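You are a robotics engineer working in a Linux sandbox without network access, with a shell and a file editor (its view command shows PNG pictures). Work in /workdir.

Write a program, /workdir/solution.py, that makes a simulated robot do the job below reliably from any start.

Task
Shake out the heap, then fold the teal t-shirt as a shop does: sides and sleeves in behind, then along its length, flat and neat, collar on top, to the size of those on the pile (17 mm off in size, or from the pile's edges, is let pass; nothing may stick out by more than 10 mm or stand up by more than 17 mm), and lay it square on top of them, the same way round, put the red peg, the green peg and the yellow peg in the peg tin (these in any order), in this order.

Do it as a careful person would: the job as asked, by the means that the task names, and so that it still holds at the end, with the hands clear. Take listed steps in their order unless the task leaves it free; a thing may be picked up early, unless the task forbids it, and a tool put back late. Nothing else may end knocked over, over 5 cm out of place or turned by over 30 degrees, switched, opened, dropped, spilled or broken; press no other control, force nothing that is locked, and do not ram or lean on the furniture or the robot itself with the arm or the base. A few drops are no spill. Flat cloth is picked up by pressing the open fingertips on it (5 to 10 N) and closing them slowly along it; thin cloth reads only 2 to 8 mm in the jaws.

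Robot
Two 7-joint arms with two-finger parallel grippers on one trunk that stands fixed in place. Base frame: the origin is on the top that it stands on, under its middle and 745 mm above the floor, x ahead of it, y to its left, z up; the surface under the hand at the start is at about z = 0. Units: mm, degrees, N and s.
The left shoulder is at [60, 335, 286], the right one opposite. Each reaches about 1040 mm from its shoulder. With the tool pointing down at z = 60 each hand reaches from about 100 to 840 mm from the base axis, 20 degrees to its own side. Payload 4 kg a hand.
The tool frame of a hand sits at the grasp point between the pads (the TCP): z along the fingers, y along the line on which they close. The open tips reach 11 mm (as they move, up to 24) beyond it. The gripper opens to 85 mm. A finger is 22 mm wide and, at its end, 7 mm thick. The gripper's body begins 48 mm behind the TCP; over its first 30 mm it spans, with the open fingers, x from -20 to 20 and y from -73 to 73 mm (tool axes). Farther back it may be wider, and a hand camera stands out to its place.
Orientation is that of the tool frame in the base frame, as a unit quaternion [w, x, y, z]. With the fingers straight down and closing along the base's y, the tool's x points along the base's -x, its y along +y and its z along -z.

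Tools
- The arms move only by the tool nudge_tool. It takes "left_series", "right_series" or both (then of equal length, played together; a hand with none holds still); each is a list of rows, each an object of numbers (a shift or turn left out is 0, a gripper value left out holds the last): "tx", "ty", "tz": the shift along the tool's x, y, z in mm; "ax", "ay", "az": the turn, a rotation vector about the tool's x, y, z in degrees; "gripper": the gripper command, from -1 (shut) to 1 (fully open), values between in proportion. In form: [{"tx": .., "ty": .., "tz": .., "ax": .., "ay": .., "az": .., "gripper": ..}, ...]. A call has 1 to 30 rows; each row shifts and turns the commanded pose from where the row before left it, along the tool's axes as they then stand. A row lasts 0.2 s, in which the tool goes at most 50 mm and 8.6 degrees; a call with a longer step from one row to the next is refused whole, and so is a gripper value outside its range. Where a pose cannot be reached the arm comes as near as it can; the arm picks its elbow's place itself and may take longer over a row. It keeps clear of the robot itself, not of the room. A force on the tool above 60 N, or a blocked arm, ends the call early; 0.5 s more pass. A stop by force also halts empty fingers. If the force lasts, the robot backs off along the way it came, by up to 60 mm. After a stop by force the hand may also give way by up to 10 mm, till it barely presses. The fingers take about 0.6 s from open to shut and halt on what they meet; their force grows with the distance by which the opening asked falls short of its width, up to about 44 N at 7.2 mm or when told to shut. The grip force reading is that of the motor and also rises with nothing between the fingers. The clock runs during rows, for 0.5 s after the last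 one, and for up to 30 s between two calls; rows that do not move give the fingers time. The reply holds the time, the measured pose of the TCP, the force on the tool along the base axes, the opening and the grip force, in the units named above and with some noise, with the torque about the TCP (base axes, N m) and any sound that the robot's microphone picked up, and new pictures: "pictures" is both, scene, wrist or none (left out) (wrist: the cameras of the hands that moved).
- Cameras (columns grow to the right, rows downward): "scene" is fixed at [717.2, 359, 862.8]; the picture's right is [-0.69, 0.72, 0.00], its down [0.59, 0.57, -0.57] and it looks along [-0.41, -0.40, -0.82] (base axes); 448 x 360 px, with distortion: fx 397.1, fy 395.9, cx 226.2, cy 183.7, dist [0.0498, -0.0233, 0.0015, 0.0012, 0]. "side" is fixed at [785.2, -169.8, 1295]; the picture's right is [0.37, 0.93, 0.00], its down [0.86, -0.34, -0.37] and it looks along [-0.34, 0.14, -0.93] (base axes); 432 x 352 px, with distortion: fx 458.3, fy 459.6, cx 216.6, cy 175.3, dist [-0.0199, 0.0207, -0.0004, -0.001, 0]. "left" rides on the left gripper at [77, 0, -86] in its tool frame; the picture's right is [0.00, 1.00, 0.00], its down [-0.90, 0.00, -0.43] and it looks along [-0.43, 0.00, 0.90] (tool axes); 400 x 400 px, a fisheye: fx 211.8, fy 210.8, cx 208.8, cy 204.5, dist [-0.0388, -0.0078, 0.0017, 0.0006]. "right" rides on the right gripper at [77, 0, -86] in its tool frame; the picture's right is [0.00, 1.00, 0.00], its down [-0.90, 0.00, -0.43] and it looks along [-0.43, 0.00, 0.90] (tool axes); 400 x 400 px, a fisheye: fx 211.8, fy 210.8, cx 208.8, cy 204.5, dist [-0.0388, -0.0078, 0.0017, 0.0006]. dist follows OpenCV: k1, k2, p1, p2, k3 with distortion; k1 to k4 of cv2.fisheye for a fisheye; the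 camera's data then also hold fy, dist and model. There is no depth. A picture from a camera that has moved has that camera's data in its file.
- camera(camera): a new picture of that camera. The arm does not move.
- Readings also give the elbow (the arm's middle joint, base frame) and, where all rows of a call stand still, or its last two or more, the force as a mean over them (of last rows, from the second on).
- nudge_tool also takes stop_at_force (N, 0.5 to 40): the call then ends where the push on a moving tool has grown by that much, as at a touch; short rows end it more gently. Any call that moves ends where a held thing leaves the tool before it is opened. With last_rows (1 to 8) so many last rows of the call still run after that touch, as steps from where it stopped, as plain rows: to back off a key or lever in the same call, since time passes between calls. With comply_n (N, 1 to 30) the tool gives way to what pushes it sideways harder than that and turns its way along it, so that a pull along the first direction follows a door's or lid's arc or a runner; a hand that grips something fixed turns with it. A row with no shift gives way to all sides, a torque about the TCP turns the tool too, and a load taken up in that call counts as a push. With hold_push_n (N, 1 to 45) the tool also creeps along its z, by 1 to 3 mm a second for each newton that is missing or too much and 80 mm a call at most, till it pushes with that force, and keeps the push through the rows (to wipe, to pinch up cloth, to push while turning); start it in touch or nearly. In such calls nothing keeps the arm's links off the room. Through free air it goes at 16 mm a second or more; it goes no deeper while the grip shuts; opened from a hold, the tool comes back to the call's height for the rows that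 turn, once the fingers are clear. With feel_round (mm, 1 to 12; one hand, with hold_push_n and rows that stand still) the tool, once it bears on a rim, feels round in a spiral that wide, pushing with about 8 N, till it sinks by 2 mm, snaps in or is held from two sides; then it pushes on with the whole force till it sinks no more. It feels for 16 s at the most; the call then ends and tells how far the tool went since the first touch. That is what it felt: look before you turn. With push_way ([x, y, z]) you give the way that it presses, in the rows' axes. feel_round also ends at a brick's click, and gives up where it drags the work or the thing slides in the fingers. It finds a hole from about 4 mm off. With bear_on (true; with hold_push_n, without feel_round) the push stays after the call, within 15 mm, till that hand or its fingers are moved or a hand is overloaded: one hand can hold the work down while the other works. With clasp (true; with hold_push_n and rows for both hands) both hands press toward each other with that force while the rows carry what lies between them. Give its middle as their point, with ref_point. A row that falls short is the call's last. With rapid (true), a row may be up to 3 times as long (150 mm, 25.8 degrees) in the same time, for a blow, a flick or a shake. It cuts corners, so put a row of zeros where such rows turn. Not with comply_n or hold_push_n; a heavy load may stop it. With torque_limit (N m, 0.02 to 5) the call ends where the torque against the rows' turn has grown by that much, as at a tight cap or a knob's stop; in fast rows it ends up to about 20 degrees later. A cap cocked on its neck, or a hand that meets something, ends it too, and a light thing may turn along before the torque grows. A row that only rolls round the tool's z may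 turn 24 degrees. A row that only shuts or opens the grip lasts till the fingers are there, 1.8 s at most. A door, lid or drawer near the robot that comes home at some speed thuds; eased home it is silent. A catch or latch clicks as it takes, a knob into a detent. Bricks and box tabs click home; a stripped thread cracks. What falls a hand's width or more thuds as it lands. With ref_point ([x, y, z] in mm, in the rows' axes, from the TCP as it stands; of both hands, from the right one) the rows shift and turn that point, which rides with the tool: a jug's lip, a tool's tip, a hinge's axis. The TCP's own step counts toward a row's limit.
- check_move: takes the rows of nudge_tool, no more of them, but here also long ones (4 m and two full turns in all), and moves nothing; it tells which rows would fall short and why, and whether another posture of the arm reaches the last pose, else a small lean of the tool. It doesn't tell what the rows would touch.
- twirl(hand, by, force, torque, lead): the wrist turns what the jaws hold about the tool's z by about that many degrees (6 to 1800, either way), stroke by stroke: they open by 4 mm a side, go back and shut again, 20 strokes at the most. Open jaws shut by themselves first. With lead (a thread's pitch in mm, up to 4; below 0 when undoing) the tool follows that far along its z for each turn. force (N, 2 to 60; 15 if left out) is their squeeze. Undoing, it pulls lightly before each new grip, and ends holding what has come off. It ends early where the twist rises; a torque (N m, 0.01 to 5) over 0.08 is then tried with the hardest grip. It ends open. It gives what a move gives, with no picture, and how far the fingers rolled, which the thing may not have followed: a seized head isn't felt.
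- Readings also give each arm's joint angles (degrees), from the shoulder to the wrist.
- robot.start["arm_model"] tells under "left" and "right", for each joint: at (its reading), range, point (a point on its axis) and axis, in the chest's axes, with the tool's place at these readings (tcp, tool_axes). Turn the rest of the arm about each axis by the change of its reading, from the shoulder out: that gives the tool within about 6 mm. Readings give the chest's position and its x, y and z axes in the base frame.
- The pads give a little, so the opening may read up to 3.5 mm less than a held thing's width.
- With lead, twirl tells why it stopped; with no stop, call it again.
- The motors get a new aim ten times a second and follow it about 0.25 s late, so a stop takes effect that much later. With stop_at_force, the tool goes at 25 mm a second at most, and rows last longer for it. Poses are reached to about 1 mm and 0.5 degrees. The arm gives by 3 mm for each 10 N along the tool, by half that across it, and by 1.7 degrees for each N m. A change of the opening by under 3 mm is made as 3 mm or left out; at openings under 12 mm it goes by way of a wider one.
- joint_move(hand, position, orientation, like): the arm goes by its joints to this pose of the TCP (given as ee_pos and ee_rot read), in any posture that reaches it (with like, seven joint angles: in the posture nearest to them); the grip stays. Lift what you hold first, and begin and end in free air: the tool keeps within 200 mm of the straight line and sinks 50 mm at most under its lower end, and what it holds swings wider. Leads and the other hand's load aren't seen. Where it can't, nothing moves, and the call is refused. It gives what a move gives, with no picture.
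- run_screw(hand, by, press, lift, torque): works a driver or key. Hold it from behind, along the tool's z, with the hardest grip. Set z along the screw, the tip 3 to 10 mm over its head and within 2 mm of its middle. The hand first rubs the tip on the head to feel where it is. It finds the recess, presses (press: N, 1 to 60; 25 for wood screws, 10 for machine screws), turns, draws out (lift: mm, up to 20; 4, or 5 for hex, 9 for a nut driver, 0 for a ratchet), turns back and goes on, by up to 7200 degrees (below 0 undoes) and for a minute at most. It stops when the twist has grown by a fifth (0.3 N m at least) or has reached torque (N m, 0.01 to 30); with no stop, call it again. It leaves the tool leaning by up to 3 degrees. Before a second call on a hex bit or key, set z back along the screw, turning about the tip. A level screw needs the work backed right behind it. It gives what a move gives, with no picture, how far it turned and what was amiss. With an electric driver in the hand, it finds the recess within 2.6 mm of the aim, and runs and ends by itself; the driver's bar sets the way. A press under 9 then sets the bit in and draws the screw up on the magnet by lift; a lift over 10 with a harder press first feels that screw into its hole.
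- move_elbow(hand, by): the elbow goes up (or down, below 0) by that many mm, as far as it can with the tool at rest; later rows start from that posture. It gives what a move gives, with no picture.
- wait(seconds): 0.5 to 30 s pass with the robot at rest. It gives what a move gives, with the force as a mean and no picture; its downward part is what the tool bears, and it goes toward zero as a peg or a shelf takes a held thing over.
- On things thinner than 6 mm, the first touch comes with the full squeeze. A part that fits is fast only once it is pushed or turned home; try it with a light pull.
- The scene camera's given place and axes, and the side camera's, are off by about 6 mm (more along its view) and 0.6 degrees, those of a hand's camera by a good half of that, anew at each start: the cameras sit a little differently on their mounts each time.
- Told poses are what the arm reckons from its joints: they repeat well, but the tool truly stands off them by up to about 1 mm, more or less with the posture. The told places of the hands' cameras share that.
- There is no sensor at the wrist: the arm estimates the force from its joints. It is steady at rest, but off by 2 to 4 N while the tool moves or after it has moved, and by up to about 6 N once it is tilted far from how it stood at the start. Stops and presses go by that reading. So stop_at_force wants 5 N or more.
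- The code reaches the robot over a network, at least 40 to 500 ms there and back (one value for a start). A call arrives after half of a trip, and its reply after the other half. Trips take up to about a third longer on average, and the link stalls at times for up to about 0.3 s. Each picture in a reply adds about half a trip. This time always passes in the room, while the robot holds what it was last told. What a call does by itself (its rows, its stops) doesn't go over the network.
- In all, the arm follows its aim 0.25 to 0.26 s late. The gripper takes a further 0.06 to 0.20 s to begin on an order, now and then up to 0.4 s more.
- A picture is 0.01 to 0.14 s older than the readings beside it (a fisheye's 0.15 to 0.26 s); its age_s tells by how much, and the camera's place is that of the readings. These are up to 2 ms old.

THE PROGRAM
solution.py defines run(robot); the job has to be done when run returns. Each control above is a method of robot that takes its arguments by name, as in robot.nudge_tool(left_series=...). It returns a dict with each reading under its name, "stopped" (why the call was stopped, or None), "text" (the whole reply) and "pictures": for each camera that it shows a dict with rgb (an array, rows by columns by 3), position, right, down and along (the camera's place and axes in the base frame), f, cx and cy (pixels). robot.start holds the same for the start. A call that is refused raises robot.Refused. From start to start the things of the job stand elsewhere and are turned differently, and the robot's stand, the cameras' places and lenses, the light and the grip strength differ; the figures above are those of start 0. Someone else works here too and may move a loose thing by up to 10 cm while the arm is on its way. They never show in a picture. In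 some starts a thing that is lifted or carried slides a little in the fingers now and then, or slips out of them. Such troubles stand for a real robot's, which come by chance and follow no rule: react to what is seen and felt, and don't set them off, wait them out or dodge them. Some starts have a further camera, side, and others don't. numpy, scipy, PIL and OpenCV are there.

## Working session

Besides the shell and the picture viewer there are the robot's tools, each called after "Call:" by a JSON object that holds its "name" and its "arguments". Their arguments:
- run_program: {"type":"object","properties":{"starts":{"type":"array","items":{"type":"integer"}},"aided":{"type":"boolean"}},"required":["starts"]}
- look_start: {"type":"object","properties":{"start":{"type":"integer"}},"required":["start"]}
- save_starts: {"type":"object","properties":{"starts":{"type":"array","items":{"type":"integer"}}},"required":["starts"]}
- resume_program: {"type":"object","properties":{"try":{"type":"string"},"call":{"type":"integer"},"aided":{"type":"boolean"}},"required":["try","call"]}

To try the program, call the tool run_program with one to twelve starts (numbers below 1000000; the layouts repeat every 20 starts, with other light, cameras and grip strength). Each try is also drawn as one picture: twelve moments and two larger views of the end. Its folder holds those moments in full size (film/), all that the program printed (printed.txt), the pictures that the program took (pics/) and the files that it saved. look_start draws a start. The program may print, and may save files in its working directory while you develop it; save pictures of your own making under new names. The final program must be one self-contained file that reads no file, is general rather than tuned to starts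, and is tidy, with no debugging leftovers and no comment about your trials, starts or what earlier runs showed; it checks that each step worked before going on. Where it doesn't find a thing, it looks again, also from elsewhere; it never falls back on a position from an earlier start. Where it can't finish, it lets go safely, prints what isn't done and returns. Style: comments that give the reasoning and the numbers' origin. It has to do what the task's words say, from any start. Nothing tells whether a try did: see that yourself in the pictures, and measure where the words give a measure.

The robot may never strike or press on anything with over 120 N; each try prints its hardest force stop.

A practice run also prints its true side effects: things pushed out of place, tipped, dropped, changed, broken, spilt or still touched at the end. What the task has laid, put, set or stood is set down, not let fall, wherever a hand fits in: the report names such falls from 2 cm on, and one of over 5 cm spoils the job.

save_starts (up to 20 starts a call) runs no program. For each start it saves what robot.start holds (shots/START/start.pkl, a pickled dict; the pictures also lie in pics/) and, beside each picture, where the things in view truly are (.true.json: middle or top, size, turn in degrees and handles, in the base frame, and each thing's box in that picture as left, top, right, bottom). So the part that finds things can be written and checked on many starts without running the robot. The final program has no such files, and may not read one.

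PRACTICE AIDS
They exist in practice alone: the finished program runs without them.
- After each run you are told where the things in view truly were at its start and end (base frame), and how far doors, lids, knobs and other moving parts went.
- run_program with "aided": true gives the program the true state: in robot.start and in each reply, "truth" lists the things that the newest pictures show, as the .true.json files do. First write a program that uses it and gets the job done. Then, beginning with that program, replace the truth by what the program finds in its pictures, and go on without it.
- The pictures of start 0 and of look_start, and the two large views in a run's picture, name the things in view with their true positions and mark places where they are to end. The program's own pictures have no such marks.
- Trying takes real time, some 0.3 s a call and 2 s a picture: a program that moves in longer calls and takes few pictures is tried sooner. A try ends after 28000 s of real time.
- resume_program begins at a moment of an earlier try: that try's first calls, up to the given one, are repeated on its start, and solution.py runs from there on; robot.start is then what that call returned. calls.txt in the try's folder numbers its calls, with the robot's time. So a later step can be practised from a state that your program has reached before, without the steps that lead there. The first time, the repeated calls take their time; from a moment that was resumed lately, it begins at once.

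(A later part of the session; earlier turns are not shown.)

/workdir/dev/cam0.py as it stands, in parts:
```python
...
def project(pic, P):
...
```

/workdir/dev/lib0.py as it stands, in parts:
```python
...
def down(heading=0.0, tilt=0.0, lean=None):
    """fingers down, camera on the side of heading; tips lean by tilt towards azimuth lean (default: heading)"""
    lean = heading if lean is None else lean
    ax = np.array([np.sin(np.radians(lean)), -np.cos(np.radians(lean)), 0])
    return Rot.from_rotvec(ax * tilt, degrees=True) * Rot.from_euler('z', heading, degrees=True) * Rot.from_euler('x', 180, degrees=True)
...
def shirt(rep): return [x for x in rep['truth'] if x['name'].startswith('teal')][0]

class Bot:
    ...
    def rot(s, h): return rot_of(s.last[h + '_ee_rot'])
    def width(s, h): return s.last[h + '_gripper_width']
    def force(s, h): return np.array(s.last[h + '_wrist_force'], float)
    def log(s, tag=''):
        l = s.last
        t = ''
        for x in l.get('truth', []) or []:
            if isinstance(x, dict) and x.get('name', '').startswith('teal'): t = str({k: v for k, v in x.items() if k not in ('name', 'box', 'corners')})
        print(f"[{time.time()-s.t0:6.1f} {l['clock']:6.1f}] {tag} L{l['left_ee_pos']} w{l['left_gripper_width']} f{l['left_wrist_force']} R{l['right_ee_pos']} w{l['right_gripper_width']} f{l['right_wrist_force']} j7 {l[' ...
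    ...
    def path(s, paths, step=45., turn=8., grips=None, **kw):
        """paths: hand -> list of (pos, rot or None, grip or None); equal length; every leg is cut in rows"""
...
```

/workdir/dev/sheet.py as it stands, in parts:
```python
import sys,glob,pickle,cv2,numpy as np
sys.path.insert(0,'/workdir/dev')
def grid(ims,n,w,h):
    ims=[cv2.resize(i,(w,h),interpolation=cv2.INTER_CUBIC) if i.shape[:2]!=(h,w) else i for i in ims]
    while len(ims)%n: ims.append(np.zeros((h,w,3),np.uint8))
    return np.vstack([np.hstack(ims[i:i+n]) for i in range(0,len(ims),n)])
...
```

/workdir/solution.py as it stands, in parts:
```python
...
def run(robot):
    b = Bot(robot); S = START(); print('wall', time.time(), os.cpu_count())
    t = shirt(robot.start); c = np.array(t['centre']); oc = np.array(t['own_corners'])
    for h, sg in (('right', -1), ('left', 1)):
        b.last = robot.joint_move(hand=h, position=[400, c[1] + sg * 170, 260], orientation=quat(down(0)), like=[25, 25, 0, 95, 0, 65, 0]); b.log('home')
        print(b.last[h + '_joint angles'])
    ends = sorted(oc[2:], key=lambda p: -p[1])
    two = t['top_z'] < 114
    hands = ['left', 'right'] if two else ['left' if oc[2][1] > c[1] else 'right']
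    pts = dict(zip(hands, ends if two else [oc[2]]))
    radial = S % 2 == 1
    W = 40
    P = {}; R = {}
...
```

View /workdir/view/a.png

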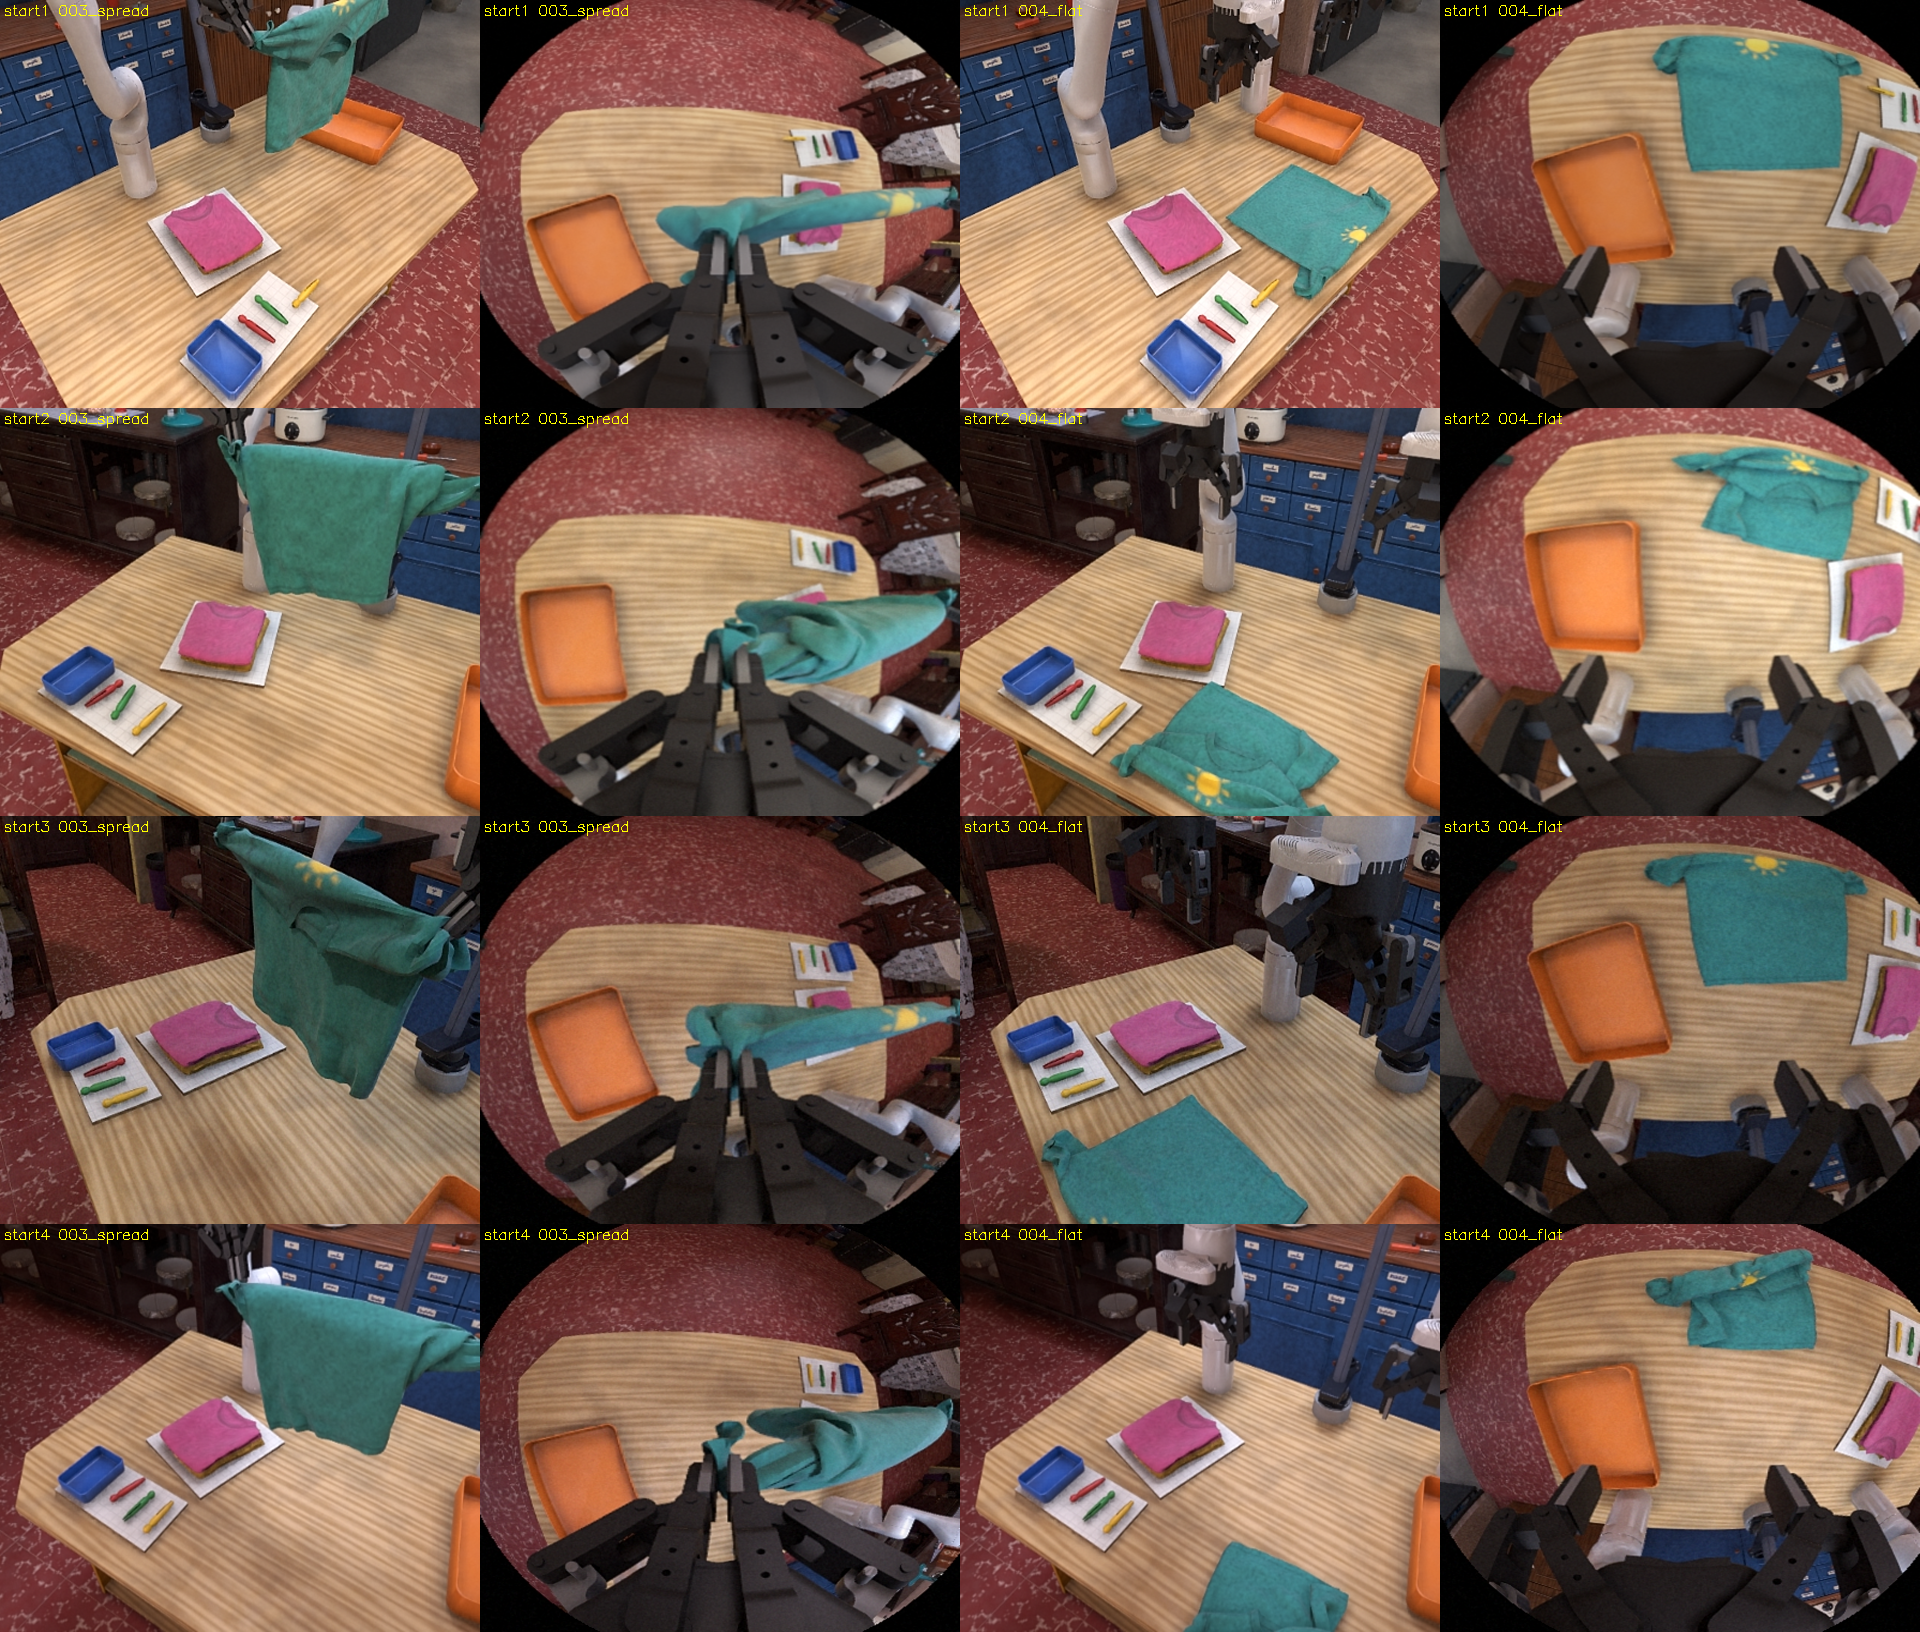

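```bash
cd /workdir; cat runs/003_start3/calls.txt | tr '\n' ';'; echo; cut -c1-150 runs/003_start3/printed.txt | sed -n '6,10p'; python3 - <<'E'
import sys; sys.path.insert(0,'dev')
from cam0 import *
import pickle, json, collections
st=collections.defaultdict(list)
for s in range(20):
    d=pickle.load(open(f'shots/{s}/start.pkl','rb'))
    seen={}
    for c in d['pictures']:
        for t in json.load(open(f'shots/{s}/pics/000_{c}.true.json'))['things']:
            if 'centre' in t: seen[t['name']]=t
    for c in ['left','right','scene']:
        p=d['pictures'][c]; hsv=cv2.cvtColor(p['rgb'],cv2.COLOR_RGB2HSV_FULL)
        pts={n:np.array(t['centre'],float)+[0,0,5] for n,t in seen.items() if 'yellow t' not in n and 'board' not in n}
        tc=pts['teal t-shirt']; pts['wood']=np.array([tc[0]+130,tc[1]+100,0]); pts['tray']=np.array([tc[0]-130,tc[1]+370,5])
        for n,P in pts.items():
            uv=project(p,P[None])[0]
            if not(5<uv[0]<395 and 5<uv[1]<(235 if c!='scene' else 350)): continue
            u,v=np.round(uv).astype(int); patch=hsv[v-2:v+3,u-2:u+3].reshape(-1,3)
            q=patch[np.argsort(patch[:,1])[-5]] if 'peg' in n else np.median(patch,0)
            if q[1]>40: st[n].append([q[0]*360/256,q[1],q[2]])
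for n,v in st.items(): print(n,len(v),np.percentile(v,[3,20,50,80,97],axis=0).T.round().astype(int).tolist())
E
```

```text
1 7.2 s joint_move;2 16.1 s joint_move;3 18.4 s nudge_tool;4 19.4 s nudge_tool;5 19.5 s camera;6 19.7 s camera;7 23.2 s nudge_tool;8 23.4 s camera;9 23.5 s camera;10 26.6 s nudge_tool;11 27.5 s nudge_tool;12 28.3 s nudge_tool;13 28.4 s camera;14 28.6 s camera;15 28.8 s camera;16 29.0 s camera;17 34.2 s nudge_tool;18 37.6 s nudge_tool;19 37.8 s camera;20 38.0 s camera;21 38.1 s camera;22 38.3 s camera;
[  25.5   18.4] above L[414.7, 56.5, 45.6] w39.5 f[-2.2, 2.1, -0.8] R[507.7, -98.6, 45.1] w40.9 f[-1.0, -0.2, 2.4] j7 -52.8 8.6  {'centre': [463.0, -1
[  39.8   19.4] down L[416.1, 54.6, 28.2] w39.9 f[0.3, 0.1, 6.8] R[506.3, -97.7, 25.3] w40.9 f[-1.2, 0.0, 4.8] j7 -51.5 8.7  {'centre': [463.0, -9.0, 
snap down {'centre': [463.0, -9.0, 25.0], 'top_z': 87.0, 'own_corners': [[384.0, -16.0, 1.0], [459.0, -12.0, 1.0], [513.0, -108.0, 1.0], [408.0, 65.0,
[ 108.4   23.2] shut L[417.8, 54.0, 28.3] w3.5 f[0.6, -1.3, 13.3] R[507.3, -97.5, 26.8] w3.1 f[-1.3, 0.4, 5.3] j7 -51.5 8.6  {'centre': [462.0, -10.0,
snap shut {'centre': [462.0, -10.0, 24.0], 'top_z': 83.0, 'own_corners': [[384.0, -16.0, 2.0], [458.0, -12.0, 1.0], [508.0, -97.0, 1.0], [411.0, 68.0,Traceback (most recent call last):
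  File "<stdin>", line 20, in <module>
OverflowError: Python integer 360 out of bounds for uint8
```

```bash
cd /workdir; python3 - <<'E'
import sys; sys.path.insert(0,'dev')
from cam0 import *
import pickle, json, collections
st=collections.defaultdict(list)
for s in range(20):
    d=pickle.load(open(f'shots/{s}/start.pkl','rb'))
    seen={}
    for c in d['pictures']:
        for t in json.load(open(f'shots/{s}/pics/000_{c}.true.json'))['things']:
            if 'centre' in t: seen[t['name']]=t
    for c in ['left','right','scene']:
        p=d['pictures'][c]; hsv=cv2.cvtColor(p['rgb'],cv2.COLOR_RGB2HSV_FULL).astype(float)
        pts={n:np.array(t['centre'],float)+[0,0,5] for n,t in seen.items() if 'yellow t' not in n and 'board' not in n}
        tc=pts['teal t-shirt']; pts['wood']=np.array([tc[0]+130,tc[1]+100,0]); pts['tray']=np.array([tc[0]-130,tc[1]+370,5])
        for n,P in pts.items():
            uv=project(p,P[None])[0]
            if not(5<uv[0]<395 and 5<uv[1]<(235 if c!='scene' else 350)): continue
            u,v=np.round(uv).astype(int); patch=hsv[v-2:v+3,u-2:u+3].reshape(-1,3)
            q=patch[np.argsort(patch[:,1])[-5]] if 'peg' in n else np.median(patch,0)
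            if q[1]>40: st[n].append([q[0]*360/256,q[1],q[2]])
for n,v in st.items(): print(n,len(v),np.percentile(v,[3,20,50,80,97],axis=0).T.round().astype(int).tolist())
for s in range(20):
    p=pickle.load(open(f'shots/{s}/start.pkl','rb'))['pictures']['left']; print(p['f'],p['cx'],p['cy'],end='; ')
E
```

```text
teal t-shirt 54 [[171, 176, 181, 187, 191], [120, 128, 137, 145, 159], [63, 92, 120, 141, 166]]
red peg 50 [[0, 1, 6, 357, 359], [98, 146, 160, 173, 192], [84, 104, 124, 154, 198]]
green peg 48 [[59, 118, 125, 131, 139], [84, 99, 110, 122, 136], [78, 97, 110, 139, 157]]
yellow peg 52 [[36, 39, 42, 44, 45], [115, 157, 173, 189, 204], [125, 149, 189, 210, 239]]
folded pink t-shirt 60 [[321, 326, 330, 333, 336], [126, 135, 142, 146, 151], [136, 158, 174, 197, 216]]
peg tin 46 [[221, 222, 224, 225, 228], [132, 151, 166, 182, 186], [126, 138, 156, 179, 230]]
wood 49 [[27, 30, 31, 33, 37], [69, 93, 100, 106, 117], [145, 163, 179, 203, 228]]
tray 31 [[18, 20, 21, 22, 25], [134, 156, 172, 183, 192], [157, 187, 211, 238, 255]]
washing tray 2 [[21, 22, 23, 24, 25], [151, 153, 158, 164, 166], [251, 252, 253, 254, 255]]
211.8 208.8 204.5; 211.8 208.8 204.5; 211.8 208.8 204.5; 211.8 208.8 204.5; 211.8 208.8 204.5; 211.8 208.8 204.5; 211.8 208.8 204.5; 211.8 208.8 204.5; 211.8 208.8 204.5; 211.8 208.8 204.5; 211.8 208.8 204.5; 211.8 208.8 204.5; 211.8 208.8 204.5; 211.8 208.8 204.5; 211.8 208.8 204.5; 211.8 208.8 204.5; 211.8 208.8 204.5; 211.8 208.8 204.5; 211.8 208.8 204.5; 211.8 208.8 204.5; 
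```

```bash
cd /workdir
mkdir -p src; cat > src/a_base.py <<'E'
import cv2
import numpy as np
from scipy import ndimage, optimize
from scipy.spatial.transform import Rotation

HANDS = ('left', 'right')
SIDE = {'left': 1, 'right': -1}


class Trouble(Exception):
    """A step did not work; the message says which."""


# ---------------------------------------------------------------- geometry

def unit(v):
    v = np.asarray(v, float)
    return v / (np.linalg.norm(v) + 1e-9)


def way(degrees):
    return np.array([np.cos(np.radians(degrees)), np.sin(np.radians(degrees))])


def bearing(v):
    return float(np.degrees(np.arctan2(v[1], v[0])))


def wrap(degrees, period=360.0, middle=0.0):
    return (degrees - middle + period / 2) % period - period / 2 + middle


def turned(points, degrees):
    c, s = way(degrees)
    return np.asarray(points, float) @ np.array([[c, s], [-s, c]])


def pose(xy, z, heading=0.0, lean=(0.0, 0.0)):
    """A hand pose as six numbers that can be blended linearly.

    heading is the side of the tool on which the camera sits (the jaws close
    across it); lean is the way and angle by which the fingers leave the
    vertical. Blending headings never winds the wrist through its limit.
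    """
    return np.array([xy[0], xy[1], z, heading, lean[0], lean[1]], float)


def attitude(p):
    return (Rotation.from_rotvec([p[5], -p[4], 0], degrees=True)
            * Rotation.from_euler('xz', [180, p[3] + 180], degrees=True)
            * Rotation.from_euler('z', 180, degrees=True)
            * Rotation.from_euler('z', 0, degrees=True))


def shifted(p, dx=0.0, dy=0.0, dz=0.0):
    return p + np.array([dx, dy, dz, 0, 0, 0])


def tip_reach(opening):
    """How far the fingertips stand beyond the TCP: they swing on 57 mm links,
    from the given 11 mm when open to 24 mm when shut."""
    return np.sqrt(57.15 ** 2 - (opening / 2 - 5.3) ** 2) - 32.4


# -------------------------------------------------------------------- arms

class Arms:
    """Turns lists of poses into rows, and keeps the latest readings."""

    def __init__(self, robot):
        self.robot = robot
        self.read = robot.start
        self.goal = {}
        self.aim = {}

    def position(self, hand):
        return np.array(self.read[hand + '_ee_pos'], float)

    def rotation(self, hand):
        w, x, y, z = self.read[hand + '_ee_rot']
        return Rotation.from_quat([x, y, z, w])

    def opening(self, hand):
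        return self.read[hand + '_gripper_width']

    def force(self, hand):
        return np.array(self.read[hand + '_wrist_force'], float)

    def resync(self, hand):
        self.aim[hand] = (self.position(hand), self.rotation(hand))

    def repose(self, hand, p):
        """Go to p by the joints, elbow up and the wrist mid-range."""
        x, y, z, w = attitude(p).as_quat()
        self.read = self.robot.joint_move(
            hand=hand, position=p[:3].tolist(), orientation=[w, x, y, z],
            like=[25, 25, 0, 95, 0, 65, 0])
        self.goal[hand] = p
        self.resync(hand)

    def move(self, legs, step=46.0, loaded=False, **options):
        """Play legs together: {hand: [pose or (pose, opening[, rows])]}.

        Rows add to the commanded pose, not to the measured one. In free air
        the two agree, so the measured pose is taken over to shed drift; a
        loaded hand is bent away from its command, which is then kept.
        """
        rows = {hand: [] for hand in legs}
        for i in range(max(map(len, legs.values()))):
            now = {}
            count = 1
            for hand, path in legs.items():
                leg = path[i] if i < len(path) else self.goal[hand]
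                p, opening, least = (leg + (1,))[:3] if isinstance(leg, tuple) else (leg, None, 1)
                start = np.r_[self.aim[hand][0], self.goal[hand][3:]]
                turn = np.hypot(abs(p[3] - start[3]), np.linalg.norm(p[4:] - start[4:]))
                count = max(count, least, np.linalg.norm(p[:3] - start[:3]) / step, turn / 7.5)
                now[hand] = (start, p, opening)
            count = int(np.ceil(count))
            for hand, (start, p, opening) in now.items():
                for k in range(1, count + 1):
                    rows[hand].append(self.row(hand, start + (p - start) * k / count, opening))
                self.goal[hand] = p
        total = len(next(iter(rows.values())))
        pictures = options.pop('pictures', 'none')
        for i in range(0, total, 30):
            series = {hand + '_series': rows[hand][i:i + 30] for hand in rows}
            self.read = self.robot.nudge_tool(
                **series, **options, pictures=pictures if i + 30 >= total else 'none')
            if self.read['stopped']:
                break
        for hand in legs:
            astray = np.linalg.norm(self.position(hand) - self.aim[hand][0]) > 12
            if not loaded or astray or self.read['stopped']:
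                self.resync(hand)
        return self.read

    def row(self, hand, p, opening):
        position, rotation = self.aim[hand]
        shift = rotation.inv().apply(p[:3] - position)
        turn = (rotation.inv() * attitude(p)).as_rotvec(degrees=True)
        turn *= min(1.0, 8.5 / (np.linalg.norm(turn) + 1e-9))
        self.aim[hand] = (p[:3], rotation * Rotation.from_rotvec(turn, degrees=True))
        row = dict(zip(('tx', 'ty', 'tz', 'ax', 'ay', 'az'), np.r_[shift, turn].round(3).tolist()))
        if opening is not None:
            row['gripper'] = float(np.clip(opening / 42.5 - 1, -1, 1))
        return row


# ------------------------------------------------------------------ vision

CELL = 2.0                       # mm a cell of the table map, about one pixel of a top view
MAP_X = np.arange(40, 800, CELL)
MAP_Y = np.arange(-760, 760, CELL)
MAP = np.stack(np.meshgrid(MAP_X, MAP_Y, indexing='ij'), -1)

# Hue range (degrees), least saturation and least value (of 255).
COLOURS = {
    'teal': (152, 208, 45, 18),
    'pink': (300, 346, 70, 40),
    'orange': (12, 27, 135, 70),
    'blue': (210, 245, 90, 35),
    'red': (347, 372, 110, 45),
    'green': (95, 151, 70, 35),
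    'yellow': (36, 62, 135, 80),
}


def project(picture, points):
    """Pixels of base-frame points; far outside the picture where unseen."""
    d = np.asarray(points, float) - picture['position']
    x, y, z = d @ picture['right'], d @ picture['down'], d @ picture['along']
    k = picture.get('dist', np.zeros(5))
    if picture.get('model') == 'fisheye':
        r = np.hypot(x, y) + 1e-9
        t = np.arctan2(r, z)
        gain = t * np.polyval([k[3], k[2], k[1], k[0], 1], t * t) / r
        a, b, seen = x * gain, y * gain, t < 1.1
    else:
        seen = z > np.hypot(x, y)
        x, y = x / np.where(seen, z, 1e9), y / np.where(seen, z, 1e9)
        r2 = x * x + y * y
        gain = np.polyval([k[4], k[1], k[0], 1], r2)
        a = x * gain + 2 * k[2] * x * y + k[3] * (r2 + 2 * x * x)
        b = y * gain + k[2] * (r2 + 2 * y * y) + 2 * k[3] * x * y
    uv = np.stack([picture['f'] * a + picture['cx'],
                   picture.get('fy', picture['f']) * b + picture['cy']], -1)
    return np.where(seen[..., None], uv, -99.0)


def at_height(xy, z):
    xy = np.asarray(xy, float)
    return np.concatenate([xy, np.full(xy.shape[:-1] + (1,), float(z))], -1)


def flatten(picture, z, grid=MAP):
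    """The picture laid on the plane at height z, and where that is valid.

    A hand camera's own open fingers cover its picture from 0.15 rad below the
    axis on, save a gap of 0.28 rad to either side.
    """
    uv = project(picture, at_height(grid, z)).astype(np.float32)
    u, v = uv[..., 0], uv[..., 1]
    rows, columns = picture['rgb'].shape[:2]
    valid = (u > 1) & (v > 1) & (u < columns - 2) & (v < rows - 2)
    if picture.get('model') == 'fisheye':
        below = (v - picture['cy']) / picture['f']
        aside = abs(u - picture['cx']) / picture['f']
        valid &= (below < 0.15) | ((aside < 0.26) & (below < 0.55))
    return cv2.remap(picture['rgb'], u, v, cv2.INTER_LINEAR), valid


def hsv(rgb):
    h, s, v = cv2.split(cv2.cvtColor(rgb, cv2.COLOR_RGB2HSV_FULL).astype(np.float32))
    return h * (360 / 256), s, v


def coloured(rgb, name):
    low, high, saturation, value = COLOURS[name]
    h, s, v = hsv(rgb)
    return ((h - low) % 360 <= high - low) & (s >= saturation) & (v >= value)


def disc(radius):
    n = 2 * int(round(radius / CELL)) + 1
    return cv2.getStructuringElement(cv2.MORPH_ELLIPSE, (n, n))


def morph(mask, operation, radius):
    return cv2.morphologyEx(mask.astype(np.uint8), operation, disc(radius)) > 0


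def largest(mask):
    labels, count = ndimage.label(mask)
    if not count:
        return mask
    return labels == 1 + np.argmax(np.bincount(labels.ravel())[1:])


def outline(mask, grid=MAP):
    contours, _ = cv2.findContours(mask.astype(np.uint8), cv2.RETR_EXTERNAL, cv2.CHAIN_APPROX_NONE)
    c = max(contours, key=len)[:, 0]
    return grid[c[:, 1], c[:, 0]]


def sample(field, xy):
    xy = np.asarray(xy, float)
    index = [(xy[..., 0] - MAP_X[0]) / CELL, (xy[..., 1] - MAP_Y[0]) / CELL]
    return ndimage.map_coordinates(field.astype(np.float32, copy=False), np.reshape(index, (2, -1)),
                                   order=1, mode='nearest').reshape(xy.shape[:-1])


def agreed(views, test):
    """Cells that pass the test in every view that shows them. What stands up
    is thrown a different way by each camera, so this keeps its footprint."""
    passed = np.logical_and.reduce([test(rgb) | ~valid for rgb, valid in views])
    return passed & np.logical_or.reduce([valid for _, valid in views])


def tealness(rgb):
    """Share of cloth in a cell, up to scale: 0 lies midway between the wood's
    and the cloth's colour, so a blurred edge is cut at its middle."""
    r, g, b = cv2.split(rgb.astype(np.float32))
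    return ((g + b) / 2 - r) / (r + g + b + 30)


class Shirt:
    """What a set of top views shows of the teal shirt."""

    def __init__(self, pictures, z=4.0):
        self.views = [flatten(p, z) for p in pictures]
        core = agreed(self.views, lambda rgb: coloured(rgb, 'teal'))
        core = largest(morph(core, cv2.MORPH_OPEN, 3))
        near = morph(core, cv2.MORPH_DILATE, 5)
        mask = core | (near & agreed(self.views, lambda rgb: tealness(rgb) > -0.02))
        # The print on the chest is yellow, and may lie on the rim of a fold.
        hull = morph(mask, cv2.MORPH_CLOSE, 50)
        self.print = hull & np.logical_or.reduce(
            [coloured(rgb, 'yellow') & valid for rgb, valid in self.views])
        self.print = morph(self.print, cv2.MORPH_OPEN, 3)
        mask |= hull & morph(self.print, cv2.MORPH_DILATE, 22)
        self.mask = ndimage.binary_fill_holes(largest(morph(mask, cv2.MORPH_CLOSE, 3)))
        self.area = self.mask.sum() * CELL ** 2
        if self.area:
            self.rim = outline(self.mask)
            self.middle = MAP[self.mask].mean(0)
            self.depth = CELL * (ndimage.distance_transform_edt(self.mask)
                                 - ndimage.distance_transform_edt(~self.mask)
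                                 + np.where(self.mask, -0.5, 0.5)).astype(np.float32)

    def outward(self, xy, radius=30.0):
        """The way out of the cloth at a point of its rim."""
        close = self.mask & (np.linalg.norm(MAP - xy, axis=-1) < radius)
        return unit(xy - MAP[close].mean(0)) if close.any() else unit(xy - self.middle)

    def tips(self):
        """Corners of the outline, each with the share of cloth round it
        (0.5 on a straight edge, 0.25 at a right angle)."""
        kernel = disc(28).astype(np.float32)
        share = sample(cv2.filter2D(self.mask.astype(np.float32), -1, kernel / kernel.sum()), self.rim)
        share = ndimage.gaussian_filter1d(share, 1.5, mode='wrap')
        best = (share == ndimage.minimum_filter1d(share, 25, mode='wrap')) & (share < 0.46)
        return [(self.rim[i], share[i]) for i in np.flatnonzero(best)]
E
python3 - <<'E'
import re
s=open('/workdir/src/a_base.py').read()
a=s.index('def attitude'); b=s.index('def shifted')
s=s[:a]+'''def attitude(p):
    return (Rotation.from_rotvec([p[5], -p[4], 0], degrees=True)
            * Rotation.from_euler('xz', [180, p[3]], degrees=True))


'''+s[b:]
open('/workdir/src/a_base.py','w').write(s)
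import sys; sys.path[:0]=['/workdir/src','/workdir/dev']
from a_base import *
import lib0
print((attitude(pose([0,0],0,40,30*way(10))).inv()*lib0.down(40,30,10)).magnitude(), attitude(pose([0,0],0,0,(30,0))).apply([[0,0,1],[1,0,0]]))
E
cat > dev/harness.py <<'E'

# ======== dev harness
import os, sys, time, pickle, traceback
def START(): return int(os.getcwd().split('start')[-1].split('_')[0])
class Spy:
    def __init__(s, robot):
        s.r = robot; s.start = robot.start; s.Refused = robot.Refused; s.t0 = time.time(); s.n = 0; s.truth = {}; s.clock = 0
        s.take(robot.start)
    def take(s, rep):
        for x in rep.get('truth', []) or []:
            if 'centre' in x: s.truth[x['name']] = x
    def __getattr__(s, name):
        f = getattr(s.r, name)
        def g(**kw):
            rep = f(**kw); s.n += 1; s.take(rep)
            if 'clock' in rep:
                s.clock = rep['clock']
                n = max([len(v) for k, v in kw.items() if k.endswith('series')] + [0])
                fr = sys._getframe(1)
                while fr.f_code.co_name in ('move', 'repose'): fr = fr.f_back
                print(f"   #{s.n} {time.time()-s.t0:.0f}/{rep['clock']:.1f} {fr.f_code.co_name} n{n} " + ' '.join(
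                    f"{h[0].upper()}{np.round(rep[h+'_ee_pos']).astype(int).tolist()} w{rep[h+'_gripper_width']} f{np.round(rep[h+'_wrist_force']).astype(int).tolist()} j{np.round(rep[h+'_joint angles'])[[2,5,6]].astype(int).tolist()}".replace(', ', ',') for h in HANDS)
                    + (' STOP ' + str(rep['stopped']) if rep['stopped'] else '')
                    + ''.join(' |' + l for l in rep['text'].split('\n') if not l.startswith(('clock', 'left_', 'right_', 'chest', 'left joints', 'right joints', 'truth')))[:300])
            return rep
        return g
SPY = None
_snaps = [0]
def keep(tag, pictures, **more):
    _snaps[0] += 1
    t = SPY.truth.get('teal t-shirt')
    print('SNAP', _snaps[0], tag, t and {k: v for k, v in t.items() if k in ('top_z', 'own_corners', 'lies_open', 'neck')})
    pickle.dump(dict(tag=tag, pictures=list(pictures), truth=dict(SPY.truth), call=SPY.n, **more), open(f'snap_{_snaps[0]:03d}_{tag}.pkl', 'wb'))
def harness(main):
    def run(robot):
        global SPY
        out = sys.stdout; sys.stdout = open('log.txt', 'w', buffering=1)
        SPY = Spy(robot); err = None
        try: main(SPY)
        except Exception: traceback.print_exc(file=sys.stdout); err = traceback.format_exc()[-300:]
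        sys.stdout = out
        print('real', round(time.time() - SPY.t0), err or '')
    return run
E
cat > dev/e3.py <<'E'

def top_view(A, yc, tag, extra=()):
    A.move({h: [(pose([400, yc + SIDE[h] * 135], 400), 85)] for h in HANDS}, pictures='wrist')
    pics = [A.read['pictures'][h] for h in HANDS]
    more = {c: A.robot.camera(camera=c)['pictures'][c] for c in extra}
    keep(tag, pics, more=more, yc=yc)
    return Shirt(pics), pics

def head(h, closing):
    return wrap(closing + 90, 180, SIDE[h] * 15)

def pinch(A, spots, V):
    W = V.get('W', 40)
    P = {h: pose(xy, tip_reach(W) + 0.5, hd) for h, (xy, hd) in spots.items()}
    A.move({h: [(shifted(p, dz=130), W), shifted(p, dz=22)] for h, p in P.items()})
    f0 = {h: A.force(h)[2] for h in P}
    A.move({h: [(p, None, 2)] for h, p in P.items()}, loaded=True)
    for h in P:
        P[h] = shifted(P[h], dz=max(0, A.force(h)[2] - f0[h] - 8) * 0.3)
    if V.get('slow'):
        A.move({h: [(shifted(p, dz=0.4 * k), W * (1 - k / 4)) for k in (1, 2, 3, 4)] for h, p in P.items()}, loaded=True)
    else:
        A.move({h: [(shifted(p, dz=1.5), 0), (shifted(p, dz=1.5), None, 3)] for h, p in P.items()}, loaded=True)
    return P

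def a_pass(A, spots, yc, V, toward, span=None, tag=''):
    P = pinch(A, spots, V)
    d = np.linalg.norm(P['left'][:2] - P['right'][:2])
    half = (span or d) / 2
    x0 = 330 if toward > 0 else 500
    def hold(x, z, half, y=yc, lean=35):
        return {h: pose([x, y + SIDE[h] * half], z, -SIDE[h] * V.get('hd', 90), (0, -SIDE[h] * lean)) for h in HANDS}
    up = hold(x0, 500, half - 5)
    A.move({h: [shifted(P[h], dz=45), up[h]] for h in HANDS})
    f0 = 0
    def pull(): return (A.force('right')[1] - A.force('left')[1]) / 2 - f0
    if span is None:
        while pull() < 4.5 and half < 270:
            half += 20
            A.move({h: [p] for h, p in hold(x0, 500, half).items()}, loaded=True)
        half -= min(20, max(0, pull() - 2.5) * 1.6)
    print('half', half, 'pull', pull())
    up = hold(x0, 500, half - 6)
    if V.get('shake', 1) == 1:
        A.move({h: [shifted(p, dz=-90), shifted(p, dz=20), shifted(p, dz=-90), p] for h, p in up.items()}, step=140, rapid=True, loaded=True)
    elif V.get('shake') == 2:
        A.move({h: [shifted(p, dx=-90), shifted(p, dx=-90), shifted(p, dx=40), shifted(p, dx=40), shifted(p, dx=-90), shifted(p, dx=-90), p] for h, p in up.items()}, step=140, rapid=True, loaded=True)
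    keep('hang' + tag, [A.robot.camera(camera='scene')['pictures']['scene']])
    ye = max(yc, yc - 170 + half)
    if toward > 0:
        path = [hold(190, 430, half), hold(590, 45, half, ye), hold(640, 33, half, ye), hold(640, 30, half - 8, ye)]
    else:
        path = [hold(680, 440, half), hold(290, 60, half, lean=20), hold(235, 33, half, lean=15), hold(235, 30, half - 3, lean=15)]
    A.move({h: [p[h] for p in path] + [(shifted(path[-1][h], dz=2), 36), (shifted(path[-1][h], dz=4), None, 2), shifted(path[-1][h], dz=90)] for h in HANDS})

def main(robot):
    S = START(); A = Arms(robot)
    V = VARIANTS[S]; print(V)
    y0 = Shirt([robot.start['pictures'][c] for c in ('left', 'scene')]).middle[1]
    for h in ('right', 'left'):
        A.repose(h, pose([400, y0 + SIDE[h] * 170], 380))
    sh, pics = top_view(A, y0, 'heap')
    views = [flatten(p, 0) for p in pics]
    tray = MAP[largest(morph(agreed(views, lambda im: coloured(im, 'orange')), cv2.MORPH_OPEN, 8))]
    pink = MAP[largest(agreed([flatten(p, 48) for p in pics], lambda im: coloured(im, 'pink')))]
    lo, hi = pink[:, 1].max() + 32, tray[:, 1].min()
    yc = (lo + hi) / 2; print('lane', lo, hi)
    A.move({'right': [pose([480, y0 - 380], 330)]}, pictures='wrist'); keep('right', [A.read['pictures']['right']])
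    last = ''
    for k in range(4):
        t = robot.truth['teal t-shirt']; oc = np.array(t['own_corners']); neck = np.array(t['neck'])[:2]
        out = [(sample(sh.depth, c[:2]) < 12 and c[2] < 20) for c in oc]
        span = None; toward = 1
        if t['lies_open'] > 0.8 and last == 'hem':
            ax = unit(neck - oc[:2, :2].mean(0)); lat = np.array([-ax[1], ax[0]]); sp = []
            for s in (1, -1):
                line = neck + s * V.get('sh', 110) * lat + np.arange(-100, 60)[:, None] * ax
                sp.append((line[np.flatnonzero(sample(sh.depth, line) > 0)[-1]] - 9 * ax, bearing(ax)))
            span = 2 * V.get('sh', 110); last = 'shoulders'
        elif last == 'shoulders': break
        elif k and out[0] and out[1] and np.linalg.norm(oc[0] - oc[1]) > 200:
            sp = []; e = unit(oc[1, :2] - oc[0, :2]); n = np.array([-e[1], e[0]]); n *= np.sign(n @ (oc[0, :2] - sh.middle))
            for c, s in ((oc[0, :2], 1), (oc[1, :2], -1)):
                if V.get('diag'): u = sh.outward(c); sp.append((c - 14 * u, bearing(u)))
                else: sp.append((c + s * e * 14 - 9 * n, bearing(n)))
            span = 284; toward = -1; last = 'hem'
        else:
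            tips = sh.tips(); best = None
            for i, (a, sa) in enumerate(tips):
                for b, sb in tips[:i]:
                    d = np.linalg.norm(a - b); sc = min(d, 330) - 400 * (sa + sb) - 5 * max(0, 165 - d) - 5 * max(0, a[0] - 650) - 5 * max(0, b[0] - 650)
                    if best is None or sc > best[0]: best = (sc, a, b)
            sp = []
            for c in best[1:]:
                u = sh.outward(c); sp.append((c - 13 * u, bearing(u)))
            last = 'tips'
        sp.sort(key=lambda s: -s[0][1])
        print('PASS', k, last, sp)
        a_pass(A, {h: (xy, head(h, c)) for h, (xy, c) in zip(HANDS, sp)}, yc, V, toward, span, last)
        sh, pics = top_view(A, yc, 'lay' + last, ('scene',))
        if robot.clock > 105: break

VARIANTS = {0: dict(), 1: dict(slow=1), 2: dict(shake=2), 3: dict(diag=1), 4: dict(hd=45), 5: dict(slow=1, diag=1, sh=135), 6: dict(shake=2, diag=1),
            7: dict(hd=45, sh=90), 8: dict(shake=2, sh=135), 9: dict(W=30), 14: dict(slow=1, W=30, sh=90), 12: dict(slow=1, hd=45, shake=2)}
run = harness(main)
E
cat > dev/build.sh <<'E'
#!/bin/bash
cd /workdir; cat src/[a-z]_*.py dev/harness.py "$@" > solution.py; python3 -c "import solution"
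E
chmod +x dev/build.sh; dev/build.sh dev/e3.py; cat > dev/reach.py <<'E'
import sys; sys.path[:0]=['/workdir/src']
from a_base import *
def reach(h,p):
    S=np.array([60,335*SIDE[h],286.]); z=attitude(p).apply([0,0,1]); W=p[:3]-310*z; d=W-S; D=np.linalg.norm(d)
    if D>733 or D<250: return int(D),None
    a=(421**2-314**2+D*D)/(2*D); r=np.sqrt(421**2-a*a); u=d/D; e1=unit(np.array([0,0,1])-u*u[2]); 
    E=S+a*u+r*e1; return int(D),int(np.degrees(np.arccos(unit(W-E)@z)))
if __name__=='__main__':
  for yc in (0,240):
    for x,z,half,lean in [(330,500,150,35),(330,500,240,35),(500,500,142,35),(190,430,110,35),(190,430,240,35),(680,440,142,35),(640,30,110,35),(235,30,142,15),(400,400,135,0)]:
        print(yc,x,z,half,[reach(h,pose([x,yc+SIDE[h]*half],z,0,(0,-SIDE[h]*lean))) for h in HANDS])
E
python3 dev/reach.py; python3 - <<'E'
import sys,pickle,time; sys.path[:0]=['/workdir/src']
from a_base import *
for s in (0,1,7,10):
    d=pickle.load(open(f'/workdir/shots/{s}/start.pkl','rb')); t=time.time()
    sh=Shirt([d['pictures'][c] for c in ('left','scene')]); print(sh.middle,sh.area,[(a.tolist(),round(float(b),2)) for a,b in sh.tips()],time.time()-t)
E
```

```text
0.0 [[ 5.00000000e-01 -1.22464680e-16 -8.66025404e-01]
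 [ 8.66025404e-01  0.00000000e+00  5.00000000e-01]]
0 330 500 150 [(540, 96), (540, 96)]
0 330 500 240 [(546, 106), (546, 106)]
0 500 500 142 [(642, 99), (642, 99)]
0 190 430 110 [(421, 81), (421, 81)]
0 190 430 240 [(426, 109), (426, 109)]
0 680 440 142 [(742, None), (742, None)]
0 640 30 110 [(581, 52), (581, 52)]
0 235 30 142 [(212, None), (212, None)]
0 400 400 135 [(579, 91), (579, 91)]
240 330 500 150 [(588, 119), (594, 75)]
240 330 500 240 [(629, 126), (562, 80)]
240 500 500 142 [(680, 119), (691, 90)]
240 190 430 110 [(460, 115), (507, 54)]
240 190 430 240 [(528, 118), (447, 62)]
240 680 440 142 [(775, None), (784, None)]
240 640 30 110 [(611, 67), (647, 48)]
240 235 30 142 [(220, None), (396, 12)]
240 400 400 135 [(544, 90), (699, 106)]
[415.41870968 229.74774194] 24800.0 [([406.0, 122.0], 0.36), ([460.0, 132.0], 0.34), ([514.0, 200.0], 0.42), ([502.0, 254.0], 0.45), ([412.0, 326.0], 0.33), ([322.0, 298.0], 0.39), ([306.0, 252.0], 0.38)] 0.1409611701965332
[462.90123636  -8.53003636] 27500.0 [([366.0, -4.0], 0.38), ([456.0, -106.0], 0.33), ([512.0, -116.0], 0.35), ([562.0, -44.0], 0.41), ([504.0, 70.0], 0.42), ([394.0, 88.0], 0.34), ([364.0, 44.0], 0.33)] 0.11880922317504883
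[460.47160789 181.69605499] 26768.0 [([406.0, 136.0], 0.45), ([446.0, 74.0], 0.34), ([504.0, 84.0], 0.34), ([562.0, 150.0], 0.4), ([560.0, 196.0], 0.44), ([466.0, 276.0], 0.35), ([368.0, 252.0], 0.4), ([350.0, 200.0], 0.38)] 0.1083228588104248
[457.08406129 -70.66046112] 27932.0 [([442.0, -166.0], 0.38), ([504.0, -182.0], 0.33), ([542.0, -134.0], 0.45), ([558.0, -98.0], 0.36), ([500.0, 12.0], 0.4), ([390.0, 30.0], 0.34), ([362.0, -16.0], 0.34), ([362.0, -72.0], 0.41)] 0.10254311561584473
```

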